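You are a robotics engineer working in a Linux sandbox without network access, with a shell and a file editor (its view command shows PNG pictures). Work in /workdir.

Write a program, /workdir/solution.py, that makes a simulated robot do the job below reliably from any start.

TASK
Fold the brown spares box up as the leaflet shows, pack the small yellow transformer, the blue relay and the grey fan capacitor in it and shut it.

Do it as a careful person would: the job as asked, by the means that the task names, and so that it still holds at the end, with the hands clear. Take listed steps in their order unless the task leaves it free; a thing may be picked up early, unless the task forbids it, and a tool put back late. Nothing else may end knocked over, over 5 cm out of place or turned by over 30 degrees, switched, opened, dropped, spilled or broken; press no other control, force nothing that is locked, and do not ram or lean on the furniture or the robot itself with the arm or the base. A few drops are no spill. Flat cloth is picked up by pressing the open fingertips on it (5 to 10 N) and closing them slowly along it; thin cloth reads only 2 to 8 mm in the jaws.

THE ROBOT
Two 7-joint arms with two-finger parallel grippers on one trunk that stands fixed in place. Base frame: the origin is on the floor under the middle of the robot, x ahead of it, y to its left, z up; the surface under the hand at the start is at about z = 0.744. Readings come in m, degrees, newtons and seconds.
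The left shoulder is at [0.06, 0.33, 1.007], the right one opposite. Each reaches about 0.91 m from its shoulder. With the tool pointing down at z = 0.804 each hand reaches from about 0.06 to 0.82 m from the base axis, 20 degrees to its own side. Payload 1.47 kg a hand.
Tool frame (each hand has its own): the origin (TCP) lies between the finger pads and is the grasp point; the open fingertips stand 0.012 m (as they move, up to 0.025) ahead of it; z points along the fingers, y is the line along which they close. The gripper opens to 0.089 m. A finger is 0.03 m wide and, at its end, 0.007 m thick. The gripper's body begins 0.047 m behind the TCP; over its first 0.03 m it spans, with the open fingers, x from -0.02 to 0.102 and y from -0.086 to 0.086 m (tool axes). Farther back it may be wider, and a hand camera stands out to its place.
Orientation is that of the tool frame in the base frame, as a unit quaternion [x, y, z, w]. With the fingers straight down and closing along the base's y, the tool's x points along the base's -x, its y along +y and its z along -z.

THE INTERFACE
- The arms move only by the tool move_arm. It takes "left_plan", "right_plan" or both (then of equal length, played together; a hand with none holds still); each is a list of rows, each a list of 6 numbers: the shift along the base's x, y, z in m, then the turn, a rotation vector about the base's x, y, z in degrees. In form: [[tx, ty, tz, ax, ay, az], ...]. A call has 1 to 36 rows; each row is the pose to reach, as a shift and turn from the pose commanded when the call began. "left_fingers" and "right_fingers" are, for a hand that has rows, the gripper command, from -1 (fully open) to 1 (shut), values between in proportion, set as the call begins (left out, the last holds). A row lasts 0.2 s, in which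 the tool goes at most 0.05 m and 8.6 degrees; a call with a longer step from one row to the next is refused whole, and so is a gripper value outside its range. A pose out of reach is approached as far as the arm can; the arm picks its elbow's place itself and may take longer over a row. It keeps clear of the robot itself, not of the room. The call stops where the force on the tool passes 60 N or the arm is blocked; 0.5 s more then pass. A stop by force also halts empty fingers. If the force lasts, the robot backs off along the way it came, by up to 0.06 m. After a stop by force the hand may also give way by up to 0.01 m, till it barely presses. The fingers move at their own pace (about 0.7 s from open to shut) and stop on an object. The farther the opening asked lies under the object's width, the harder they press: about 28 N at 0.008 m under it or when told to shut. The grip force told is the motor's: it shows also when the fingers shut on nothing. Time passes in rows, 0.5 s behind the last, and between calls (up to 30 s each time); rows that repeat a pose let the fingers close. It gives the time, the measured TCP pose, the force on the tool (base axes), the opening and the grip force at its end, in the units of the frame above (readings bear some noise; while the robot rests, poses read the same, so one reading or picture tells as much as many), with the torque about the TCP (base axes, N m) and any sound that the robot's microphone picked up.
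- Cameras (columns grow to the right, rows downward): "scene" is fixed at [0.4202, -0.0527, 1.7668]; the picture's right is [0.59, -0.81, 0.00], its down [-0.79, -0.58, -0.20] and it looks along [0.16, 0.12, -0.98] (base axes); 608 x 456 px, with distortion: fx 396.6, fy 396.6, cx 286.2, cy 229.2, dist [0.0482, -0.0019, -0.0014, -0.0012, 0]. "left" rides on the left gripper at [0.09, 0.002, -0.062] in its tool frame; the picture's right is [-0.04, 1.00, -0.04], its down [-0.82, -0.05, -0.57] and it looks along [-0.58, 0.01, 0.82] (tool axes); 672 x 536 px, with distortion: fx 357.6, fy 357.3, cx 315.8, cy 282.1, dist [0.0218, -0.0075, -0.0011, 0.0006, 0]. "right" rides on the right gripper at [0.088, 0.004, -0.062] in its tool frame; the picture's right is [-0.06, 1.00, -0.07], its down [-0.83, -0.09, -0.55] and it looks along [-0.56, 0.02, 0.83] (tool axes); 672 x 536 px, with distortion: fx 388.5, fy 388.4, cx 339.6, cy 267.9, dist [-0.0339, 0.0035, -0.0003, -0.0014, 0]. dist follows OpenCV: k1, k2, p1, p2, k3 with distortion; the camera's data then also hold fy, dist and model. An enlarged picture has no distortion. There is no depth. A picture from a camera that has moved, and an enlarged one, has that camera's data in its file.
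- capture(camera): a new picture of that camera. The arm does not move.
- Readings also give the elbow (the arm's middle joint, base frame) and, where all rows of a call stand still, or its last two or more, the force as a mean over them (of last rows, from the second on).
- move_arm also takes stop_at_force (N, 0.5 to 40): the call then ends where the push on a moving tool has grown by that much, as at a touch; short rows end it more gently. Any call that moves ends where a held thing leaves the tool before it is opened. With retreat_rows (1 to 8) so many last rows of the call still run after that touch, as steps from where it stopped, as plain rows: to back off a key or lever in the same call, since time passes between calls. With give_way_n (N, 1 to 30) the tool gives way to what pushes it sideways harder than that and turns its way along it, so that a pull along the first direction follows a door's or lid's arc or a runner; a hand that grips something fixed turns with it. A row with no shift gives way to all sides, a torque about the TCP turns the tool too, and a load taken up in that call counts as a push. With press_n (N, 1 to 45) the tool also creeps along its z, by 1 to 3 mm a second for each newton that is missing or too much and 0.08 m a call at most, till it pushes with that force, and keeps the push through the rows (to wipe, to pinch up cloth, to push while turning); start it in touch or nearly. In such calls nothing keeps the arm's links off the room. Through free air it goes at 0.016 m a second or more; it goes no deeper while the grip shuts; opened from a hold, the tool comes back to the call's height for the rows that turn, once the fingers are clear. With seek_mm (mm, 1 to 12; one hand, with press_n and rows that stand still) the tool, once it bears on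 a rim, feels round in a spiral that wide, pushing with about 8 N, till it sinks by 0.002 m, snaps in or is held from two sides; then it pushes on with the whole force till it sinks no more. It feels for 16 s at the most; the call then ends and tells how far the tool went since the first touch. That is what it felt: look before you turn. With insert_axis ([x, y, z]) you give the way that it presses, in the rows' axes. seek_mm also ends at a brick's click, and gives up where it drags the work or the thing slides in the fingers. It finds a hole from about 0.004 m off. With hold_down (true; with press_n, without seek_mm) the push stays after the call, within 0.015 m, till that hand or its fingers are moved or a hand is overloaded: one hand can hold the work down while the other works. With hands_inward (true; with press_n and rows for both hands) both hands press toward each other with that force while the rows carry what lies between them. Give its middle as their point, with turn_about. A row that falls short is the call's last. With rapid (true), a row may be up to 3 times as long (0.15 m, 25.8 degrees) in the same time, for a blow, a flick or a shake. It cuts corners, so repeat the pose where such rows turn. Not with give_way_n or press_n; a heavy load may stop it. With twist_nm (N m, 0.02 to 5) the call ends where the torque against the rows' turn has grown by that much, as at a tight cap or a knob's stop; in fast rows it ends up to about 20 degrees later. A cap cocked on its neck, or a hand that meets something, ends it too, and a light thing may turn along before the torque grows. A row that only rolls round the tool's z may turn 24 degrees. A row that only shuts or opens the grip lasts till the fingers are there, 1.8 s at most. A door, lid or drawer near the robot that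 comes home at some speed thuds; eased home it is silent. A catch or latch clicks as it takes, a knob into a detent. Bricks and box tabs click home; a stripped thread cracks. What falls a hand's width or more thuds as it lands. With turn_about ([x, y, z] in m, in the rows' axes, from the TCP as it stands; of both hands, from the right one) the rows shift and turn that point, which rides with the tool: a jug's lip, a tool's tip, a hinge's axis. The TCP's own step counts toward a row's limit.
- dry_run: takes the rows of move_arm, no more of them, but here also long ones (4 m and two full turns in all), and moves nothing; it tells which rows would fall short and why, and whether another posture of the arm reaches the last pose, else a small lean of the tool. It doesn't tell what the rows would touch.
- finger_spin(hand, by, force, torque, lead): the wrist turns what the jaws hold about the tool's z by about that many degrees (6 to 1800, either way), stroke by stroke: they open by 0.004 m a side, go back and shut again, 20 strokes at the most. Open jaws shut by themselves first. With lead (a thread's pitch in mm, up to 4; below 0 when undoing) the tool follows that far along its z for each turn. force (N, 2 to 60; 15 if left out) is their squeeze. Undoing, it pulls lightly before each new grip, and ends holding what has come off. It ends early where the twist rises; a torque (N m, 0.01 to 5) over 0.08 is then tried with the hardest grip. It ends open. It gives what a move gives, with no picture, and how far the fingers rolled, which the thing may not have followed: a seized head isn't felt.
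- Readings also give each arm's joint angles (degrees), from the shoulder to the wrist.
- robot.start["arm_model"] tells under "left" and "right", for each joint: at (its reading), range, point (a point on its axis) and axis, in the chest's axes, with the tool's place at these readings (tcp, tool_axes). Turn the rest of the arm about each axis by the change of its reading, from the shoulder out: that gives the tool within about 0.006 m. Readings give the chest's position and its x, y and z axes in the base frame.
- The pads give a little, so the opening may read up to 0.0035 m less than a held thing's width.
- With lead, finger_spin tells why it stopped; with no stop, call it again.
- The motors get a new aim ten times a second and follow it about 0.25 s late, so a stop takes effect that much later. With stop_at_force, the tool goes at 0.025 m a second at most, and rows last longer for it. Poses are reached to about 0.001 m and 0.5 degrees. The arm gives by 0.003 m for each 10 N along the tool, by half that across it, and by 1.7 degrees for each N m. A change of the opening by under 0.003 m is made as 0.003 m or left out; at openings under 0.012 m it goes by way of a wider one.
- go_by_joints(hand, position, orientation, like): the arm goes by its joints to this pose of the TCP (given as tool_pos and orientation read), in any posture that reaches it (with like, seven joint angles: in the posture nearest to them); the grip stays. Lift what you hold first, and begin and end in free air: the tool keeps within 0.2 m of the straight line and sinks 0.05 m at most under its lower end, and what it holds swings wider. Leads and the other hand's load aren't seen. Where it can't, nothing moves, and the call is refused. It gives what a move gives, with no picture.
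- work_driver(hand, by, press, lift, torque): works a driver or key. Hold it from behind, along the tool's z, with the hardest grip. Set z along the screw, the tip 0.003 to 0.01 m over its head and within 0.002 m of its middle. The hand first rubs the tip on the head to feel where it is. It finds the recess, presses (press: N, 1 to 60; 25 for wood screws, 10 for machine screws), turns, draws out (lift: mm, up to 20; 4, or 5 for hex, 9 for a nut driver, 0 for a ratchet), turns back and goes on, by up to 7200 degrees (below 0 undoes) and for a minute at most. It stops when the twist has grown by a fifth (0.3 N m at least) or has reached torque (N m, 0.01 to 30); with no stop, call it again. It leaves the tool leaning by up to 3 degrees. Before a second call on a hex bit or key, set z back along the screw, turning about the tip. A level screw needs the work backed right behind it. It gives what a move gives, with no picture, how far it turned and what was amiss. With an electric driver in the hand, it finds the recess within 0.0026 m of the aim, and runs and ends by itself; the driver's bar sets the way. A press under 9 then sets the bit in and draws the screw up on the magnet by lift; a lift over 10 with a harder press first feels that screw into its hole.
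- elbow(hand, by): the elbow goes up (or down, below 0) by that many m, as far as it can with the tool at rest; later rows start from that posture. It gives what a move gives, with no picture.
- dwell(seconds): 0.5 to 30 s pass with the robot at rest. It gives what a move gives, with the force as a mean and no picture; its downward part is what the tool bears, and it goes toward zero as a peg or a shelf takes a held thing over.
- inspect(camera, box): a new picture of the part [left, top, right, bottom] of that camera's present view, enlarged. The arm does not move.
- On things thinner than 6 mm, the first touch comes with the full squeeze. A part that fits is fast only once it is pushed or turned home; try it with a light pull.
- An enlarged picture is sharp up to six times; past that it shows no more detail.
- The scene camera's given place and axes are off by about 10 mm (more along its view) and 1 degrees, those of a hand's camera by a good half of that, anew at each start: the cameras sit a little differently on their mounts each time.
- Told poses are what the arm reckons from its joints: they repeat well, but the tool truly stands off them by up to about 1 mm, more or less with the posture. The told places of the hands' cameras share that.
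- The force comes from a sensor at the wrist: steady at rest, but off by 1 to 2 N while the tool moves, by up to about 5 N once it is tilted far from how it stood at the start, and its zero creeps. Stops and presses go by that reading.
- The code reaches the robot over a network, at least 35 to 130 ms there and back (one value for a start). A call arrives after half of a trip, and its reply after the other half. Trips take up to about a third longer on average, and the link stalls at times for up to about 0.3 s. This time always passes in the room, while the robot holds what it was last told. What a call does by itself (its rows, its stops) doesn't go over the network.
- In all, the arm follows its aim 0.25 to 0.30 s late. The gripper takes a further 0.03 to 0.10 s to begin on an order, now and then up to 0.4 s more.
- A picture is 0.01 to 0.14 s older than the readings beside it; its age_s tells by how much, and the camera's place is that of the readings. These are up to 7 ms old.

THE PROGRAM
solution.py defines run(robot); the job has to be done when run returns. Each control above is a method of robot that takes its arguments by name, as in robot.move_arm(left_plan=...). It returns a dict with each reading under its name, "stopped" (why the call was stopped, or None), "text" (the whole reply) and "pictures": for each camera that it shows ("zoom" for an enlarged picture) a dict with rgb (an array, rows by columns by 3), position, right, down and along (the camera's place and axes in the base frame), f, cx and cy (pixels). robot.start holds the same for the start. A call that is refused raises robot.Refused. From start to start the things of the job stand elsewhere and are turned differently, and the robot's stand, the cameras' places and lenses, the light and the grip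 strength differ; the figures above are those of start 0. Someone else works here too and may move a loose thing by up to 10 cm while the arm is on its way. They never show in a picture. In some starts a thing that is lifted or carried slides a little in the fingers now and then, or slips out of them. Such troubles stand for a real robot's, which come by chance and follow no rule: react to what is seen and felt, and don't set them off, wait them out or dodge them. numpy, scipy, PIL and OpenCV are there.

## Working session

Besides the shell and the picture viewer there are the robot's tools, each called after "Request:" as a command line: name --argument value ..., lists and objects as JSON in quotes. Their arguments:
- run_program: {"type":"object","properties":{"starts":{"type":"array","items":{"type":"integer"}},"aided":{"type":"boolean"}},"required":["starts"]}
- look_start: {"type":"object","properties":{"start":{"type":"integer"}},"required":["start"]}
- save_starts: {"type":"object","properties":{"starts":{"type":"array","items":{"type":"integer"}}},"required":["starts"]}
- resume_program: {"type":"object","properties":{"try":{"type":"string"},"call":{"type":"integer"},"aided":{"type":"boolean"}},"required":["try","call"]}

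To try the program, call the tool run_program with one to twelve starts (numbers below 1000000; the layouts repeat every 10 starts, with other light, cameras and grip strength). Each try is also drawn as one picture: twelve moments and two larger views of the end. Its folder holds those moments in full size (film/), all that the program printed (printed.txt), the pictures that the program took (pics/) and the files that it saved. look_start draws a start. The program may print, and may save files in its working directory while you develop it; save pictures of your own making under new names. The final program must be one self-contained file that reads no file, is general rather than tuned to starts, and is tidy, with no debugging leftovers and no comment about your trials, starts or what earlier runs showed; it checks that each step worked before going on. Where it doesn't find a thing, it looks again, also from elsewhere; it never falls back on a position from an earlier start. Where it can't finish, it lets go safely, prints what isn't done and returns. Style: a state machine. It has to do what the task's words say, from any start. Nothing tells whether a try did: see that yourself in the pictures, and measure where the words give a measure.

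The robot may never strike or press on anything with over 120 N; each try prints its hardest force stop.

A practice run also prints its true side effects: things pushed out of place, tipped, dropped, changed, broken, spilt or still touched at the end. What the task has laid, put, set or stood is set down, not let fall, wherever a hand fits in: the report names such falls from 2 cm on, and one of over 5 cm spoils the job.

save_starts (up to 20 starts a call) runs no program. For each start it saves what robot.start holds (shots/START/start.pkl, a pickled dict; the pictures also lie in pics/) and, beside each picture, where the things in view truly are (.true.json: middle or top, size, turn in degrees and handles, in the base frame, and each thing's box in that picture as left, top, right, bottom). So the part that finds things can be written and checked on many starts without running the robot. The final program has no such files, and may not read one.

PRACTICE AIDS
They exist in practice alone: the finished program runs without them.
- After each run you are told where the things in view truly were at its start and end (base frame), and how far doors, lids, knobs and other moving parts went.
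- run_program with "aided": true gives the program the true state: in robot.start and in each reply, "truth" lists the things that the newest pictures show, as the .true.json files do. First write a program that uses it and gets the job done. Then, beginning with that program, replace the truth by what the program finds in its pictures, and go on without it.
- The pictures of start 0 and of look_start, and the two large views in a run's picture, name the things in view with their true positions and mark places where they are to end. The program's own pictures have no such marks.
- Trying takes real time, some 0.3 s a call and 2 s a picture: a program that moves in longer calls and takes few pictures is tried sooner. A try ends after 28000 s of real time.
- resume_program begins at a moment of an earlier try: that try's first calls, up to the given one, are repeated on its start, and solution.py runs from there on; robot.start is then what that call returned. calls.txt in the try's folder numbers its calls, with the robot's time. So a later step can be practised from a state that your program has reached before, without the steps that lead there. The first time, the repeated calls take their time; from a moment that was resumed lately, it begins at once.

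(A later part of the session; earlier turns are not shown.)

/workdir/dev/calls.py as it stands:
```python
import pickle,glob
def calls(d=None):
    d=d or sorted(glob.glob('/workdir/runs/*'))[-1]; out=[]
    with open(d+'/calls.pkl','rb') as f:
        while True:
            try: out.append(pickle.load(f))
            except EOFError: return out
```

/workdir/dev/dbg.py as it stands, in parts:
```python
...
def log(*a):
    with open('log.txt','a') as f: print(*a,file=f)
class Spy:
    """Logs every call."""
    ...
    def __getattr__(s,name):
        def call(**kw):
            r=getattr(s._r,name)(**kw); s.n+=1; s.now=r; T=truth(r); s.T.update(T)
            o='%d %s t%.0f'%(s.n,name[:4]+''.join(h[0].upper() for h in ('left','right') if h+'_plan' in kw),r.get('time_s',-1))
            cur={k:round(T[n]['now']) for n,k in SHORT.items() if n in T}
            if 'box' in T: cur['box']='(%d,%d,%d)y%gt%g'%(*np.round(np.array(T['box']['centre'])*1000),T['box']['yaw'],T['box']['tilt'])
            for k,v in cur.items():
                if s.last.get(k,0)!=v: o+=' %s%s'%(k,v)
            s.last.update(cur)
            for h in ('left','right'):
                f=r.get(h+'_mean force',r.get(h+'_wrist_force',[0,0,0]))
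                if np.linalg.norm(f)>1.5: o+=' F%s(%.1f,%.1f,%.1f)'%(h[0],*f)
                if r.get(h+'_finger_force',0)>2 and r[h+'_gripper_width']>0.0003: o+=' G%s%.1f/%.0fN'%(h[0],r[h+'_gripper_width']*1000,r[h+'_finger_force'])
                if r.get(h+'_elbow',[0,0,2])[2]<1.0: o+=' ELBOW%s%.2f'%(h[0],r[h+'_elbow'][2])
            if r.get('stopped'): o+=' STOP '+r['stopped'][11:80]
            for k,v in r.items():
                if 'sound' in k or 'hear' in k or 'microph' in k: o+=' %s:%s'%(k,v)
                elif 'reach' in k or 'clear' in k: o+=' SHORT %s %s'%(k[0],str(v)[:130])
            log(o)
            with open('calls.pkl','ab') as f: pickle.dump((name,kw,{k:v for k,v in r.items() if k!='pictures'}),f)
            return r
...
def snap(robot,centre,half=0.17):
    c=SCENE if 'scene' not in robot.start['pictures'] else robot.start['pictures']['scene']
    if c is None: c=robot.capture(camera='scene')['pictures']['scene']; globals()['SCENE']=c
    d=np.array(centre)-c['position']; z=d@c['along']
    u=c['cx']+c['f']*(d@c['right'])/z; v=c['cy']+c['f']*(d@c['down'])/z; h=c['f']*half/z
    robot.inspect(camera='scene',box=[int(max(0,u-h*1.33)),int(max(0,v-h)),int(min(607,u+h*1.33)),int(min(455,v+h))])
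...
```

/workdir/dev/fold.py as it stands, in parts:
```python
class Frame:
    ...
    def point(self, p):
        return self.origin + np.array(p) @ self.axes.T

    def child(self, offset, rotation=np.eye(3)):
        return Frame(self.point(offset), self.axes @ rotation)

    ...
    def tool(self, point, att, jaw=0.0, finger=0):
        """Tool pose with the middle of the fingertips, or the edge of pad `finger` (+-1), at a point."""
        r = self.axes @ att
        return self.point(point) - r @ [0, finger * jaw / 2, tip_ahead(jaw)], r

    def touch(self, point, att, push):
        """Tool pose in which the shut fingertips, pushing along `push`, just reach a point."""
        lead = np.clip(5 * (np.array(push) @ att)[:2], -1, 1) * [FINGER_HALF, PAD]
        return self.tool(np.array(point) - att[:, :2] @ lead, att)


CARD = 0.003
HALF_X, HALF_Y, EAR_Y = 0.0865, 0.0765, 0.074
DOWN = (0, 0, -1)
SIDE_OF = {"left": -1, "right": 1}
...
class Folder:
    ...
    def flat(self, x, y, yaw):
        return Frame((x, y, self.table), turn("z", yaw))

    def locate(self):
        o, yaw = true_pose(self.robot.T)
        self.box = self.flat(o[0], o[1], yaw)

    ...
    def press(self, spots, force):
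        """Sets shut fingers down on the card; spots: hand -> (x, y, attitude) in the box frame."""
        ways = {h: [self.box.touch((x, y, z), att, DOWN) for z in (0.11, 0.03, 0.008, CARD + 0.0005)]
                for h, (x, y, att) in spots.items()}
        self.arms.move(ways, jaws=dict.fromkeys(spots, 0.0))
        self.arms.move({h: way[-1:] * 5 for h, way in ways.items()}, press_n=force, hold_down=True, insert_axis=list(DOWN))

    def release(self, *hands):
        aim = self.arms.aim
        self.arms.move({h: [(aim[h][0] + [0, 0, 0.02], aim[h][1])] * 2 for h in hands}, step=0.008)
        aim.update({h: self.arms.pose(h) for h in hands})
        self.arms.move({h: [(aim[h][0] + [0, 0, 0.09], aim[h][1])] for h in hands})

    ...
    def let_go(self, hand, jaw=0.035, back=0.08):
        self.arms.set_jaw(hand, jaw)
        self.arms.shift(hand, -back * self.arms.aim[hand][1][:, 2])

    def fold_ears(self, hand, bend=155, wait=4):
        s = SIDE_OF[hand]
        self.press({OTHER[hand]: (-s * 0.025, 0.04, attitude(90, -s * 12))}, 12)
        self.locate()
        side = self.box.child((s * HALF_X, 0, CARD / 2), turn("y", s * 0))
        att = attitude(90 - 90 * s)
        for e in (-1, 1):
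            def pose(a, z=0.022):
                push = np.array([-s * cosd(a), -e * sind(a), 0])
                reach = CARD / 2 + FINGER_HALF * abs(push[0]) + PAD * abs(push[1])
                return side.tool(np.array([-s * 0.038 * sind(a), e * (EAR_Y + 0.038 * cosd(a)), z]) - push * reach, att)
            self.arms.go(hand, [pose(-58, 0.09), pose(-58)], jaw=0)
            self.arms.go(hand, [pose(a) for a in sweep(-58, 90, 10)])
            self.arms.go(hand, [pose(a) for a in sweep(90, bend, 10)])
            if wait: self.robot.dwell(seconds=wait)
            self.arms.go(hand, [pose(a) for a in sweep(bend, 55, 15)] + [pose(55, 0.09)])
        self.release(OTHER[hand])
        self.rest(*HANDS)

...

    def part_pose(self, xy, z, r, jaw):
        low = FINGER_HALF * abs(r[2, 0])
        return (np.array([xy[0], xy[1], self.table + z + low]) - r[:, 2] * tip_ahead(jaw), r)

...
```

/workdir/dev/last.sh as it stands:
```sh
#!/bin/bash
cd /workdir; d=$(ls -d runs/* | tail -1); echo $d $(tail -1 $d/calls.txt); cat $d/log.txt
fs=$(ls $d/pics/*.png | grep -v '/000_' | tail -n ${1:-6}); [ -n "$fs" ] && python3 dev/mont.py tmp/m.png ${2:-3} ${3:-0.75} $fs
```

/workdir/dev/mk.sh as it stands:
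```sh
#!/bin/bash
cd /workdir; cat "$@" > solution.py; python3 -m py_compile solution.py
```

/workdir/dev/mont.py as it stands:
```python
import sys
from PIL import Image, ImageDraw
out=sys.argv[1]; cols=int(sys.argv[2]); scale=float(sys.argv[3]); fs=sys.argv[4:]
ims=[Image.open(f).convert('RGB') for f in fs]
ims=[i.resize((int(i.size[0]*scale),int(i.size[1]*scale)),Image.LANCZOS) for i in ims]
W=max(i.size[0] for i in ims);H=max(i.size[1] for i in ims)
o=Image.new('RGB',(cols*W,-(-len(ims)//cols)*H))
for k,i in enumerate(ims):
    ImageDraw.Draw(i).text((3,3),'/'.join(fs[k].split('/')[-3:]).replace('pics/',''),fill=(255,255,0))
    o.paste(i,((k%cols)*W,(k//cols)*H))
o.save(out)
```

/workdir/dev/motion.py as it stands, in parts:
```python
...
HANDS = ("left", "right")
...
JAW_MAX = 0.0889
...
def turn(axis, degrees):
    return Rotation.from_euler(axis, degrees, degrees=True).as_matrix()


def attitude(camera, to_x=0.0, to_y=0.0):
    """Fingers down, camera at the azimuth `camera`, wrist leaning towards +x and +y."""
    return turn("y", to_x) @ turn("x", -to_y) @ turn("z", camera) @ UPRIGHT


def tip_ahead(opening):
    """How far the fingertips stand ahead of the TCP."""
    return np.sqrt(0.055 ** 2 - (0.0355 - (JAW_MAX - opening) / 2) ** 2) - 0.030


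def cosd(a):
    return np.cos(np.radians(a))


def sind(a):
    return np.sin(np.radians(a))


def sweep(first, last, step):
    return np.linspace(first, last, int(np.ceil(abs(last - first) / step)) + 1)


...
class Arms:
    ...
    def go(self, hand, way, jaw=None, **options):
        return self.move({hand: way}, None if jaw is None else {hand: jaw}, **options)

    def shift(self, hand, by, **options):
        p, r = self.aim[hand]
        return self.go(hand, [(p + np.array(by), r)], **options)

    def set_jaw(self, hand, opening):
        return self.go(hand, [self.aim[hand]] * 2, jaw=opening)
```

Request:
resume_program --try "runs/023_start0" --call 65 --aided true

```text
start 0: the program ran to its end; ended at 336 s after 82 calls; force stops 0; side effects: spares front is still touched; spares inner is still touched; picture: runs/024_start0/film.png
truly, at the start (base frame, m): brown spares box middle [0.628, 0.159, 0.745], turned 2.0 degrees; small yellow transformer middle [0.524, -0.102, 0.754], turned -86.0 degrees; brown spares box inside top [0.628, 0.161, 0.747], turned 2.0 degrees; blue relay middle [0.61, -0.086, 0.755], turned 155.0 degrees; grey fan capacitor middle [0.753, -0.02, 0.753], turned 65.0 degrees; brown spares box left side middle [0.517, 0.155, 0.745], turned to 0.0 degrees (shut 90.0, open 0.0); brown spares box left back ear middle [0.514, 0.255, 0.745], turned to 0.0 degrees (shut 90.0, open 0.0); brown spares box left front ear middle [0.521, 0.053, 0.745], turned to -0.0 degrees (shut 90.0, open 0.0); brown spares box left lid wing middle [0.521, 0.354, 0.745], turned to 0.0 degrees (shut 90.0, open 0.0); brown spares box back wall middle [0.624, 0.26, 0.745], turned to -0.0 degrees (shut 90.0, open 0.0); brown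 spares box inner wall middle [0.633, 0.004, 0.745], turned to 0.0 degrees (shut 90.0, open 0.0); brown spares box front wall middle [0.631, 0.058, 0.745], turned to -0.0 degrees (shut 90.0, open 0.0); brown spares box lid middle [0.621, 0.355, 0.745], turned to 0.0 degrees (shut 90.0, open 0.0); brown spares box wall top middle [0.632, 0.031, 0.745], turned to -0.0 degrees (shut 90.0, open 0.0); brown spares box lid flap middle [0.618, 0.446, 0.745], turned to 0.0 degrees (shut 90.0, open 0.0); brown spares box right side middle [0.738, 0.163, 0.745], turned to 0.0 degrees (shut 90.0, open 0.0)
truly, at the end (base frame, m): brown spares box middle [0.526, 0.094, 0.746], turned -3.0 degrees; small yellow transformer middle [0.534, -0.4, 0.754], turned 0.0 degrees; brown spares box inside top [0.526, 0.095, 0.748], turned -3.0 degrees; blue relay middle [0.535, -0.32, 0.755], turned 180.0 degrees; grey fan capacitor middle [0.534, -0.241, 0.753], turned 90.0 degrees; brown spares box wall top middle [0.522, 0.02, 0.794], turned to 71.4 degrees (shut 90.0, open 0.0); brown spares box inner wall middle [0.522, 0.023, 0.772], turned to 108.8 degrees (shut 90.0, open 0.0); brown spares box front wall middle [0.522, 0.017, 0.769], turned to 89.9 degrees (shut 90.0, open 0.0); brown spares box right front ear middle [0.579, 0.017, 0.769], turned to 89.6 degrees (shut 90.0, open 0.0); brown spares box left side middle [0.44, 0.098, 0.77], turned to 90.3 degrees (shut 90.0, open 0.0); brown spares box right side middle [0.613, 0.089, 0.77], turned to 90.3 degrees (shut 90.0, open 0.0); brown spares box right back ear middle [0.591, 0.172, 0.771], turned to 71.1 degrees (shut 90.0, open 0.0); brown spares box left back ear middle [0.469, 0.182, 0.771], turned to 64.5 degrees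 (shut 90.0, open 0.0); brown spares box back wall middle [0.532, 0.194, 0.747], turned to -0.9 degrees (shut 90.0, open 0.0); brown spares box left lid wing middle [0.437, 0.298, 0.746], turned to 0.1 degrees (shut 90.0, open 0.0); brown spares box lid middle [0.537, 0.29, 0.746], turned to -0.5 degrees (shut 90.0, open 0.0)
truly, parts that move: brown spares box left side turns from 90 (shut) to 0 (open) degrees: 0 at the start, 0 to 155.7 on the way, 90.3 at the end; brown spares box left back ear turns from 90 (shut) to 0 (open) degrees: 0 at the start, -61.7 to 112.7 on the way, 64.5 at the end; brown spares box left front ear turns from 90 (shut) to 0 (open) degrees: -0 at the start, -61.7 to 149.8 on the way, 89.6 at the end; brown spares box left lid wing turns from 90 (shut) to 0 (open) degrees: 0 at the start, 0 to 0.1 on the way, 0.1 at the end; brown spares box back wall turns from 90 (shut) to 0 (open) degrees: -0 at the start, -1 to 0.4 on the way, -0.9 at the end; brown spares box inner wall turns from 90 (shut) to 0 (open) degrees: 0 at the start, 0 to 109.2 on the way, 108.8 at the end; brown spares box front wall turns from 90 (shut) to 0 (open) degrees: -0 at the start, -1.5 to 90.6 on the way, 89.9 at the end; brown spares box lid turns from 90 (shut) to 0 (open) degrees: 0 at the start, -0.5 to 0 on the way, -0.5 at the end
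```

```bash
cd /workdir && dev/last.sh 8 4 0.55 | grep -E 'S[0-9]|E[0-9]|W[0-9]|TROU|roll|sound|Gr'
```

```text
1 moveL t150 LS91 RS93 LFE-31 RFE-38 LBE-31 RBE-38 box(445,96,745)y-88t0
4 moveR t159 RS92 RFE99 FW-2 box(450,97,745)y-89t0 Fl(2.6,2.5,11.1)
5 moveR t161 RS85 RFE154 Fl(2.0,1.7,12.8)
6 dwel t166 RS84 Fl(1.8,1.7,12.6)
7 moveR t168 RFE89 Fl(2.0,1.6,11.9)
9 moveR t174 RS92 RBE103 box(449,97,745)y-89t0 Fl(0.8,1.0,11.6)
10 moveR t177 RS86 RBE124 FW-1 box(440,94,745)y-92t0 Fl(-17.3,-1.9,11.3) Fr(20.1,0.1,0.6)
12 moveR t184 RBE71 box(446,98,745)y-92t0 Fl(-1.9,1.5,11.5)
19 moveL t202 LS92 LFE99 FW-2 Fr(-1.1,-0.7,11.3)
20 moveL t205 LS86 LFE150 box(447,100,745)y-92t0 Fr(-1.3,-0.8,11.8)
21 dwel t209 LS85 LFE148 Fr(-1.0,-0.6,11.2)
22 moveL t212 LS84 LFE86 Fr(-1.9,-2.0,13.1)
24 moveL t218 LS92 LBE100 Fl(2.0,1.5,0.7) Fr(-1.7,-1.2,11.8)
25 moveL t220 LS89 LBE113 FW-1 box(432,105,745)y-88t0 Fl(23.1,-0.5,-2.3) Fr(-21.2,-0.4,13.5)
27 moveL t228 LBE65 box(443,99,745)y-88t0 Fr(-2.5,-0.8,11.7)
34 moveR t245 FW36 box(447,96,746)y-88t0 Fl(0.5,1.3,14.8) Fr(-2.5,-1.9,-3.9)
35 moveR t248 LS88 LFE89 FW86 box(448,96,745)y-88t0 Fl(1.7,1.4,15.1) Fr(-5.5,-3.3,1.8)
37 moveR t256 LFE86 FW47 Fl(1.7,1.8,15.8)
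43 moveLR t273 FW45 box(505,100,745)y-19t0 Fl(3.8,0.8,10.6) Fr(-3.3,-0.9,10.5)
roll
55 moveR t298 LFE91 RFE91 FW91 WT29 IW13 box(526,92,745)y-3t0 Fl(-1.4,3.0,14.5) Fr(0.5,-4.0,1.3)
56 moveR t300 RS87 LFE90 RFE94 WT70 IW12 Fl(-1.2,2.7,14.4) Fr(0.0,-1.6,4.0)
57 dwel t305 RS88 WT72 IW11 Fl(-0.9,2.9,14.3) Fr(0.0,-1.0,3.5)
59 moveR t308 LFE86 RFE89 FW52 WT40 IW2 Fl(-1.1,3.2,14.3)
61 moveR t313 LFE89 FW88 WT58 IW4 Fl(-0.8,2.5,14.3) Fr(0.2,-0.3,1.5)
63 moveR t315 LFE90 RFE90 FW89 WT75 IW8 Fl(-0.5,2.4,14.1) Fr(0.4,0.6,3.1)
64 moveR t316 LS89 RS89 FW88 WT86 IW9 Fl(-0.7,2.6,14.2) Fr(0.7,0.1,3.1)
66 moveR t318 LS90 RS90 WT97 IW11 Fl(-0.5,2.5,14.1) Fr(-0.6,-0.6,4.2)
67 moveR t319 WT98 IW22 Fl(-0.4,2.1,13.9) Fr(-1.1,0.6,5.9)
69 moveR t321 IW35 box(526,91,745)y-3t0 Fl(-1.5,1.1,15.7) Fr(-0.2,2.6,4.8) Gr35.3/2N
70 moveR t322 IW51 box(526,90,745)y-3t0 Fl(-1.5,1.0,15.5) Fr(-0.3,2.4,4.9)
72 moveR t324 FW89 WT97 IW62 Fl(-1.3,0.0,15.2) Fr(0.5,5.1,4.7) Gr20.1/5N
73 moveR t325 WT92 IW69 Fl(-1.2,-0.1,15.1) Fr(0.2,5.1,5.0) Gr19.1/24N
74 moveR t326 WT91 IW70 box(526,89,745)y-3t0 Fl(-1.1,-0.1,15.1) Fr(-0.2,4.4,5.3) Gr18.8/24N
76 moveR t328 FW88 WT90 IW60 Fl(-1.2,-0.1,15.2) Fr(0.1,1.2,2.2)
77 moveR t330 FW89 WT84 IW81 Fl(-0.8,-0.1,15.0) Gr16.8/28N
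78 moveL t331 LBE64 FW90 WT71 IW109 BW-1 box(526,94,746)y-3t1 Fr(-0.4,0.1,2.4) Gr9.2/28N
79 moveL t333 Gr9.2/28N
80 moveL t336 Fr(-0.5,-0.3,2.6) Gr9.2/28N
```

View /workdir/tmp/m.png

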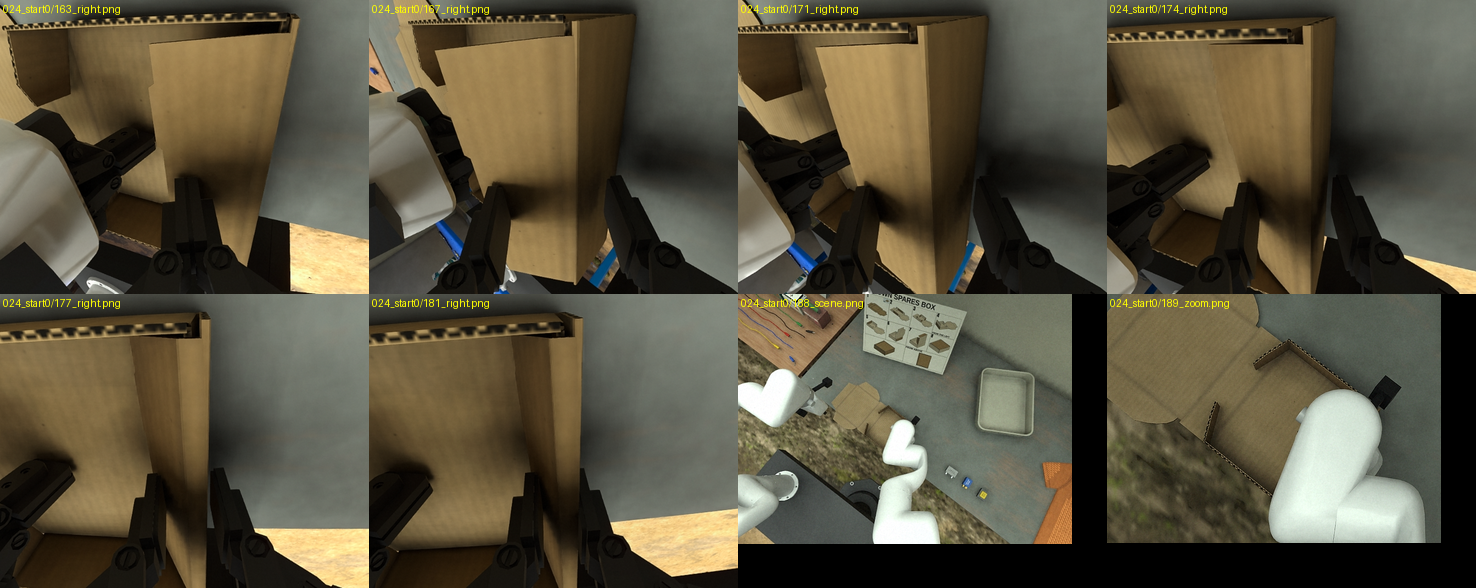

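```bash
cd /workdir && python3 -c "
import sys; sys.path.insert(0,'dev')
from calls import calls
c=calls()
print(set(k for x in c for k in x[2]))
"
cat >> dev/dbg.py <<'E'
def _boxes(jaw):
    k=0.05+0.41*jaw; t=tip_ahead(jaw)
    B={'body':((-0.03,-0.052,-0.08),(0.03,0.052,-0.047)),'body2':((-0.0375,-0.05,-0.15),(0.0375,0.05,-0.08)),'block':((-0.056,-0.02,-0.12),(-0.03,0.02,-0.076)),
       'cam':((0.07,-0.018,-0.1),(0.118,0.022,-0.055)),'bracket':((0.03,-0.008,-0.11),(0.09,0.01,-0.07)),'wrist':((-0.038,-0.038,-0.3),(0.038,0.038,-0.15))}
    for s in (-1,1):
        y=sorted((s*jaw/2,s*(jaw/2+0.008))); B['pad%d'%s]=((-0.015,y[0],t-0.04),(0.015,y[1],t))
        y=sorted((s*jaw/2,s*k)); B['knuckle%d'%s]=((-0.015,y[0],-0.07),(0.015,y[1],t-0.045))
    return {n:(np.array(a),np.array(b)) for n,(a,b) in B.items()}
_G=np.array([(i,j,k) for i in np.linspace(0,1,4) for j in np.linspace(0,1,4) for k in np.linspace(0,1,5)])
def clearance(pl,jl,pr,jr):
    if np.linalg.norm(pl[0]-pr[0])>0.35: return 1,'',''
    best=(1,'','')
    for (pa,ja,pb,jb,sw) in ((pl,jl,pr,jr,1),(pr,jr,pl,jl,-1)):
        A=_boxes(ja); names=list(A); P=np.vstack([a+(b-a)*_G for a,b in A.values()]); Q=((P@pa[1].T+pa[0])-pb[0])@pb[1]
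        for n,(a,b) in _boxes(jb).items():
            e=np.maximum(a-Q,Q-b); d=np.linalg.norm(np.maximum(e,0),axis=1)+np.minimum(e.max(1),0); i=d.argmin()
            if d[i]<best[0]: best=(d[i],)+(names[i//len(_G)],n)[::sw]
    return best
def plan_clearance(before,after,kw):
    P={h:(np.array(before[h+'_tool_pos']),Rotation.from_quat(before[h+'_orientation']).as_matrix()) for h in HANDS}
    n=max(len(kw.get(h+'_plan',[])) for h in HANDS); best=(1,'','')
    for i in range(n):
        Q={h:(P[h][0]+kw[h+'_plan'][i][:3],Rotation.from_rotvec(kw[h+'_plan'][i][3:],degrees=True).as_matrix()@P[h][1]) if h+'_plan' in kw else P[h] for h in HANDS}
        best=min(best,clearance(Q['left'],min(JAW_MAX,after['left_gripper_width']),Q['right'],min(JAW_MAX,after['right_gripper_width'])))
    return best
E
python3 - <<'E'
s=open('dev/dbg.py').read()
s=s.replace("r=getattr(s._r,name)(**kw); s.n+=1; s.now=r;","before=s.now; r=getattr(s._r,name)(**kw); s.n+=1; s.now=r if 'left_tool_pos' in r else s.now;")
s=s.replace("            if r.get('stopped')","""            if name=='move_arm' and 'left_tool_pos' in before:
                c=plan_clearance(before,r,kw)
                if c[0]<0.012: o+=' NEAR%.0f:%s/%s'%(c[0]*1000,c[1],c[2])
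                for h in HANDS:
                    q=r[h+'_joint angles']
                    if abs(q[6])>160 or q[3]>170 or abs(q[4])>160 or q[5]<-85: o+=' JOINTS%s%s'%(h[0],np.round(q).astype(int))
            if r.get('stopped')""")
open('dev/dbg.py','w').write(s)
s=open('dev/fold.py').read()
s=s.replace("att = attitude(90 - 90 * s)\n","att = attitude(90 - 90 * s, s * 8)\n").replace("(-s * 0.025, 0.04, attitude(90, -s * 12))","(-s * 0.025, 0.035, attitude(90, -s * 12))")
open('dev/fold.py','w').write(s)
E
cat > dev/e5.py <<'E'
def run(robot):
    robot=Spy(robot); f=Folder(robot); a=f.arms
    try:
        a.set_jaw('right',0.013); a.set_jaw('right',0.018); a.set_jaw('right',0.03); robot.capture(camera='right')
        a.shift('right',(0,0,0.05)); robot.capture(camera='right')
        a.go('right',[f.box.tool((0,-0.070,0.058),attitude(0))]*3,jaw=0)
        a.shift('right',(0,0,-0.015),stop_at_force=10); robot.dwell(seconds=3)
        a.shift('right',(0,0,0.04)); robot.capture(camera='right')
    except Trouble as e: log('TROUBLE',e)
E
dev/mk.sh dev/motion.py dev/dbg.py dev/fold.py dev/e5.py
```

```text
{'chest position', 'right_gripper_width', 'left_wrist_torque', 'left_joint angles', 'left_tool_pos', 'left_mean force', 'taken', 'right_still pressing with', 'left_gripper_width', 'text', 'right_tool_pos', 'right_elbow', 'left_still pressing with', 'time_s', 'right_joint angles', "right joints allow a turn about the tool's z of", 'left_finger_force', 'right_wrist_torque', 'stopped', 'right_mean force', "left joints allow a turn about the tool's z of", 'chest axes', 'right_wrist_force', 'right_orientation', 'left_wrist_force', 'truth', 'left_orientation', 'right_finger_force', 'left_elbow', '3.50 times; it has an f, cx and cy of its own'}
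```

Request:
resume_program --try "runs/024_start0" --call 145 --aided true

```text
start 0: the program ran to its end; ended at 348 s after 11 calls; force stops 0; side effects: none; picture: runs/025_start0/film.png
truly, at the start (base frame, m): brown spares box middle [0.628, 0.159, 0.745], turned 2.0 degrees; small yellow transformer middle [0.524, -0.102, 0.754], turned -86.0 degrees; brown spares box inside top [0.628, 0.161, 0.747], turned 2.0 degrees; blue relay middle [0.61, -0.086, 0.755], turned 155.0 degrees; grey fan capacitor middle [0.753, -0.02, 0.753], turned 65.0 degrees; brown spares box left side middle [0.517, 0.155, 0.745], turned to 0.0 degrees (shut 90.0, open 0.0); brown spares box left back ear middle [0.514, 0.255, 0.745], turned to 0.0 degrees (shut 90.0, open 0.0); brown spares box left front ear middle [0.521, 0.053, 0.745], turned to -0.0 degrees (shut 90.0, open 0.0); brown spares box left lid wing middle [0.521, 0.354, 0.745], turned to 0.0 degrees (shut 90.0, open 0.0); brown spares box back wall middle [0.624, 0.26, 0.745], turned to -0.0 degrees (shut 90.0, open 0.0); brown spares box inner wall middle [0.633, 0.004, 0.745], turned to 0.0 degrees (shut 90.0, open 0.0); brown spares box front wall middle [0.631, 0.058, 0.745], turned to -0.0 degrees (shut 90.0, open 0.0); brown spares box lid middle [0.621, 0.355, 0.745], turned to 0.0 degrees (shut 90.0, open 0.0); brown spares box wall top middle [0.632, 0.031, 0.745], turned to -0.0 degrees (shut 90.0, open 0.0); brown spares box lid flap middle [0.618, 0.446, 0.745], turned to 0.0 degrees (shut 90.0, open 0.0); brown spares box right side middle [0.738, 0.163, 0.745], turned to 0.0 degrees (shut 90.0, open 0.0)
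truly, at the end (base frame, m): brown spares box middle [0.527, 0.093, 0.745], turned -3.0 degrees; small yellow transformer middle [0.534, -0.4, 0.754], turned 0.0 degrees; brown spares box inside top [0.527, 0.095, 0.747], turned -3.0 degrees; blue relay middle [0.535, -0.32, 0.755], turned 180.0 degrees; grey fan capacitor middle [0.534, -0.241, 0.753], turned 90.0 degrees; brown spares box wall top middle [0.523, 0.02, 0.794], turned to 82.4 degrees (shut 90.0, open 0.0); brown spares box inner wall middle [0.523, 0.024, 0.77], turned to 96.7 degrees (shut 90.0, open 0.0); brown spares box front wall middle [0.523, 0.017, 0.769], turned to 89.5 degrees (shut 90.0, open 0.0); brown spares box left front ear middle [0.466, 0.023, 0.769], turned to 89.6 degrees (shut 90.0, open 0.0); brown spares box right front ear middle [0.58, 0.017, 0.769], turned to 89.6 degrees (shut 90.0, open 0.0); brown spares box left side middle [0.441, 0.098, 0.769], turned to 90.3 degrees (shut 90.0, open 0.0); brown spares box right side middle [0.613, 0.089, 0.769], turned to 90.3 degrees (shut 90.0, open 0.0); brown spares box right back ear middle [0.592, 0.172, 0.769], turned to 71.1 degrees (shut 90.0, open 0.0); brown spares box left back ear middle [0.47, 0.182, 0.769], turned to 64.5 degrees (shut 90.0, open 0.0); brown spares box left lid wing middle [0.438, 0.298, 0.745], turned to 0.1 degrees (shut 90.0, open 0.0); brown spares box back wall middle [0.533, 0.194, 0.745], turned to 0.0 degrees (shut 90.0, open 0.0)
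truly, parts that move: brown spares box left side turns from 90 (shut) to 0 (open) degrees: 0 at the start, 0 to 91.9 on the way, 90.3 at the end; brown spares box left back ear turns from 90 (shut) to 0 (open) degrees: 0 at the start, -31.1 to 112.7 on the way, 64.5 at the end; brown spares box left front ear turns from 90 (shut) to 0 (open) degrees: -0 at the start, -31.1 to 149.8 on the way, 89.6 at the end; brown spares box left lid wing turns from 90 (shut) to 0 (open) degrees: 0 at the start, 0 to 0.1 on the way, 0.1 at the end; brown spares box back wall turns from 90 (shut) to 0 (open) degrees: -0 at the start, -0.9 to 0.4 on the way, 0 at the end; brown spares box inner wall turns from 90 (shut) to 0 (open) degrees: 0 at the start, 0 to 109.2 on the way, 96.7 at the end; brown spares box front wall turns from 90 (shut) to 0 (open) degrees: -0 at the start, -1.5 to 90.6 on the way, 89.5 at the end; brown spares box lid turns from 90 (shut) to 0 (open) degrees: 0 at the start, -0.5 to 0 on the way, -0.5 at the end
```

```bash
cd /workdir && dev/last.sh 3 3 0.7
```

```text
runs/025_start0 156 348.2 s capture
1 moveR t337 LS90 RS90 LFE90 RFE90 LBE64 RBE71 FW90 WT77 IW102 box(526,93,745)y-3t0
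2 moveR t338
3 moveR t340
4 capt t-1
5 moveR t341
6 capt t-1
7 moveR t342
8 moveR t343 WT82 IW97 box(527,94,745)y-3t0 STOP row 1 (right hand): the force on the tool changed by as much as was a heard:click, click
9 dwel t347 box(527,93,745)y-3t0
10 moveR t348
11 capt t-1
```

View /workdir/tmp/m.png

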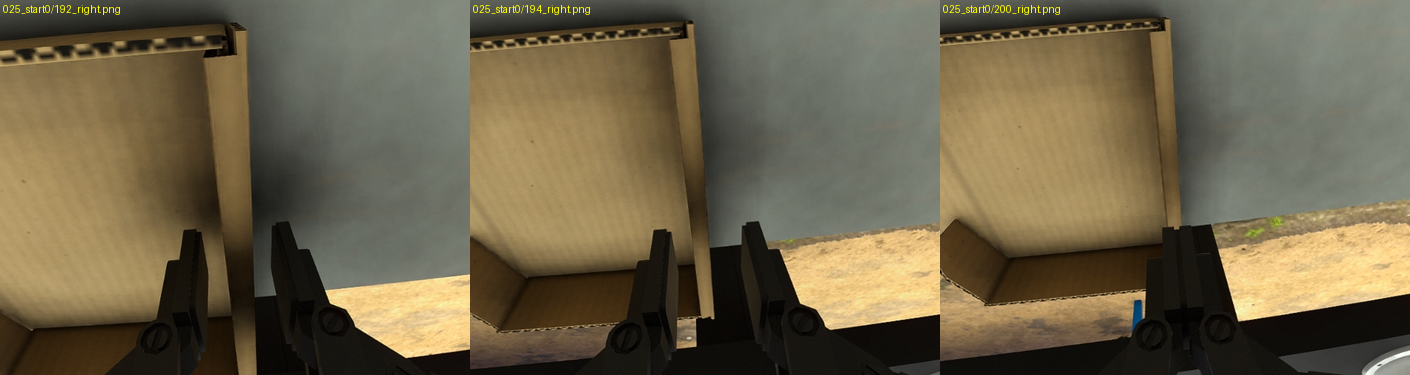

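```bash
cd /workdir
python3 - <<'E'
s=open('dev/fold.py').read()
s=s.replace("    def part_pose(",'''    def lid(self, back, lid=0.0):
        """Frame on the lid's hinge: z runs along the lid, y out of its outer face."""
        wall = self.box.child((0, HALF_Y, CARD / 2), turn("x", back - 90))
        return wall.child((0, 0, BACK_WALL), turn("x", lid))

    def raise_back(self):
        self.press({"right": (0.0, -0.005, attitude(0, 0, -8))}, 15)
        self.locate()
        att = turn("z", 20) @ attitude(0, 0, 55)
        def pose(a, out=0.0):
            lid = self.lid(a)
            p, r = self.box.touch(self.box.local(lid.point((-0.106, CARD / 2, 0.108))), att, (0, -sind(a), cosd(a)))
            return p + out * self.box.axes @ [-0.35, 1, 0], r
        start = pose(-4, 0.035)
        self.arms.go("left", [(start[0] + [0, 0, 0.1], start[1]), start, pose(-4)], jaw=0)
        self.arms.go("left", [pose(a) for a in sweep(-4, 45, 4)])
        self.arms.go("left", [pose(a) for a in sweep(50, 97, 4)])
        self.robot.dwell(seconds=4)
        self.arms.go("left", [pose(a) for a in sweep(97, 35, 6)] + [pose(35, 0.1)])

    def flap_pose(self, lid, x, depth, camera=0, lean=0):
        return lid.tool((x, 0, LID - depth), attitude(camera, lean), CARD)

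    def take_lid(self, goal):
        pose = lambda back, lid=0, depth=0.02: self.flap_pose(self.lid(back, lid), -0.02, depth)
        self.arms.go("left", [pose(48, 0, -0.06), pose(48)], jaw=0.08)
        self.arms.set_jaw("left", 0)
        self.arms.go("left", [pose(a, 0) for a in sweep(48, 82, 5)] + [pose(82, 8)])
        self.release("right")
        self.rest("right")
        start, way = np.r_[self.box.origin[:2], self.box.yaw], []
        for place in np.linspace(start, goal, 16):
            self.box = self.flat(*place)
            way.append(pose(82, 8))
        self.arms.go("left", way, step=0.02, angle=5)

    def crease(self, hand, hinge, camera, bend, pinch):
        """Folds the panel that stands out along the frame's z over towards its -y."""
        att = attitude(camera)
        def spot(a, r=0.03):
            push = np.array([0, -cosd(a), -sind(a)])
            return np.array([0, -r * sind(a), r * cosd(a)]) - push * CARD / 2, push
        pose = lambda a, r=0.03: hinge.touch(spot(a, r)[0], att, spot(a, r)[1])
        self.arms.go(hand, [pose(-15, 0.07)] * 3 + [pose(-25, 0.033)], jaw=0)
        self.arms.go(hand, [pose(a) for a in sweep(-25, 45, 8)])
        self.arms.go(hand, [pose(a) for a in sweep(50, bend, 8)])
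        self.robot.dwell(seconds=3)
        self.arms.go(hand, [pose(a) for a in sweep(bend, 40, 15)] + [pose(30, 0.05)])
        if pinch:
            jaw = 0.04
            pad = lambda a, r=0.03: hinge.tool(spot(a, r)[0], att, jaw, finger=round(cosd(camera)))
            self.arms.go(hand, [pad(30, 0.05)] * 3 + [pad(a) for a in sweep(45, 135, 8)] + [pad(140, 0.033)], jaw=jaw)
            self.arms.set_jaw(hand, 0.02)
            self.arms.go(hand, [hinge.tool((0, -0.003, -0.035), att, 0.006)])
            self.arms.set_jaw(hand, 0)

    def wing(self, s):
        return self.lid(82, 8).child((s * 0.082, 0, 0.078), turn("y", s * 90))

    def part_pose(''')
s=s.replace("DOWN = (0","BACK_WALL, LID = 0.0482, 0.1423\nDOWN = (0")
s=s.replace("    def child(","    def local(self, p):\n        return (np.array(p) - self.origin) @ self.axes\n\n    def child(")
open('dev/fold.py','w').write(s)
E
cat > dev/e5.py <<'E'
def run(robot):
    robot=Spy(robot); f=Folder(robot); a=f.arms
    try:
        f.raise_back(); f.take_lid((f.edge+0.09,0.07,-90)); snap(robot,f.box.origin,0.25)
        f.crease('right',f.wing(1),180,125,True); robot.capture(camera='left')
        f.let_go('left',back=0.075)
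        f.crease('left',f.lid(82,8).child((-0.02,0,LID)),0,125,True); robot.dwell(seconds=3); robot.capture(camera='right')
        f.let_go('left',0.088,0.07)
    except Trouble as e: log('TROUBLE',e)
    snap(robot,f.box.origin,0.25)
E
dev/mk.sh dev/motion.py dev/dbg.py dev/fold.py dev/e5.py
```

```text
(no output)
```

Request:
resume_program --try "runs/025_start0" --call 155 --aided true

```text
start 0: the program ran to its end; ended at 445 s after 42 calls; force stops 0; side effects: none; picture: runs/026_start0/film.png
truly, at the start (base frame, m): brown spares box middle [0.628, 0.159, 0.745], turned 2.0 degrees; small yellow transformer middle [0.524, -0.102, 0.754], turned -86.0 degrees; brown spares box inside top [0.628, 0.161, 0.747], turned 2.0 degrees; blue relay middle [0.61, -0.086, 0.755], turned 155.0 degrees; grey fan capacitor middle [0.753, -0.02, 0.753], turned 65.0 degrees; brown spares box left side middle [0.517, 0.155, 0.745], turned to 0.0 degrees (shut 90.0, open 0.0); brown spares box left back ear middle [0.514, 0.255, 0.745], turned to 0.0 degrees (shut 90.0, open 0.0); brown spares box left front ear middle [0.521, 0.053, 0.745], turned to -0.0 degrees (shut 90.0, open 0.0); brown spares box left lid wing middle [0.521, 0.354, 0.745], turned to 0.0 degrees (shut 90.0, open 0.0); brown spares box back wall middle [0.624, 0.26, 0.745], turned to -0.0 degrees (shut 90.0, open 0.0); brown spares box inner wall middle [0.633, 0.004, 0.745], turned to 0.0 degrees (shut 90.0, open 0.0); brown spares box front wall middle [0.631, 0.058, 0.745], turned to -0.0 degrees (shut 90.0, open 0.0); brown spares box lid middle [0.621, 0.355, 0.745], turned to 0.0 degrees (shut 90.0, open 0.0); brown spares box wall top middle [0.632, 0.031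, 0.745], turned to -0.0 degrees (shut 90.0, open 0.0); brown spares box lid flap middle [0.618, 0.446, 0.745], turned to 0.0 degrees (shut 90.0, open 0.0); brown spares box right side middle [0.738, 0.163, 0.745], turned to 0.0 degrees (shut 90.0, open 0.0)
truly, at the end (base frame, m): brown spares box middle [0.527, 0.094, 0.745], turned -3.0 degrees; small yellow transformer middle [0.534, -0.4, 0.754], turned 0.0 degrees; brown spares box inside top [0.527, 0.096, 0.747], turned -3.0 degrees; blue relay middle [0.535, -0.32, 0.755], turned 180.0 degrees; grey fan capacitor middle [0.534, -0.241, 0.753], turned 90.0 degrees; brown spares box wall top middle [0.523, 0.021, 0.794], turned to 82.4 degrees (shut 90.0, open 0.0); brown spares box right side middle [0.614, 0.089, 0.769], turned to 89.6 degrees (shut 90.0, open 0.0); brown spares box front wall middle [0.523, 0.017, 0.769], turned to 89.5 degrees (shut 90.0, open 0.0); brown spares box inner wall middle [0.523, 0.024, 0.77], turned to 96.7 degrees (shut 90.0, open 0.0); brown spares box right back ear middle [0.593, 0.172, 0.769], turned to 71.3 degrees (shut 90.0, open 0.0); brown spares box left side middle [0.44, 0.099, 0.769], turned to 88.7 degrees (shut 90.0, open 0.0); brown spares box back wall middle [0.533, 0.195, 0.745], turned to -0.0 degrees (shut 90.0, open 0.0); brown spares box left back ear middle [0.47, 0.182, 0.77], turned to 64.8 degrees (shut 90.0, open 0.0); brown spares box right lid wing middle [0.639, 0.275, 0.786], turned to 0.0 degrees (shut 90.0, open 0.0); brown spares box lid middle [0.538, 0.278, 0.785], turned to 33.4 degrees (shut 90.0, open 0.0); brown spares box lid flap middle [0.543, 0.354, 0.835], turned to 0.0 degrees (shut 90.0, open 0.0)
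truly, parts that move: brown spares box left side turns from 90 (shut) to 0 (open) degrees: 0 at the start, 0 to 90.3 on the way, 88.7 at the end; brown spares box left back ear turns from 90 (shut) to 0 (open) degrees: 0 at the start, 0 to 65 on the way, 64.8 at the end; brown spares box left front ear turns from 90 (shut) to 0 (open) degrees: -0 at the start, -0 to 89.9 on the way, 89.9 at the end; brown spares box left lid wing turns from 90 (shut) to 0 (open) degrees: 0 at the start, 0 to 0 on the way, 0 at the end; brown spares box back wall turns from 90 (shut) to 0 (open) degrees: -0 at the start, -0.9 to 8.6 on the way, -0 at the end; brown spares box inner wall turns from 90 (shut) to 0 (open) degrees: 0 at the start, 0 to 108.8 on the way, 96.7 at the end; brown spares box front wall turns from 90 (shut) to 0 (open) degrees: -0 at the start, -0 to 89.9 on the way, 89.5 at the end; brown spares box lid turns from 90 (shut) to 0 (open) degrees: 0 at the start, 0 to 33.4 on the way, 33.4 at the end
```

```bash
cd /workdir && dev/last.sh 4 4 0.6
```

```text
runs/026_start0 197 445.1 s inspect
1 moveR t350 LS90 RS90 LFE90 RFE90 LBE64 RBE71 FW90 WT82 IW97 box(527,93,745)y-3t0
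2 moveR t352 box(530,96,745)y-3t0 Fr(-2.0,-1.6,11.1)
3 moveL t355 BW2 Fr(-2.5,-2.0,15.8)
4 moveL t358 LS89 LBE65 FW89 BW9 Fr(-1.3,-1.1,14.6)
5 moveL t362 BW0 Fr(-1.3,-1.2,14.9)
6 dwel t366 Fr(-1.3,-1.2,14.9)
7 moveL t370 FW90 Fr(-1.3,-1.6,15.0)
8 moveL t372 Fr(-1.2,-1.0,15.0)
9 moveL t374 Fr(-1.2,-1.1,14.9)
10 moveL t376 Fr(-0.7,-0.4,14.1)
11 moveR t378 box(527,94,745)y-3t0
12 moveR t379 NEAR3:knuckle1/body2
13 moveR t381
14 moveL t388
15 capt t-1 LID33
16 insp t-1
17 moveR t394
18 moveR t397
19 moveR t400
20 dwel t404
21 moveR t406
22 moveR t410
23 moveR t411
24 moveR t412
25 moveR t414
26 capt t-1
27 moveL t415
28 moveL t416
29 moveL t418
30 moveL t422
31 moveL t425
32 dwel t428
33 moveL t431
34 moveL t435
35 moveL t436
36 moveL t437
37 moveL t438
38 dwel t442
39 capt t-1
40 moveL t444
41 moveL t445
42 insp t-1
```

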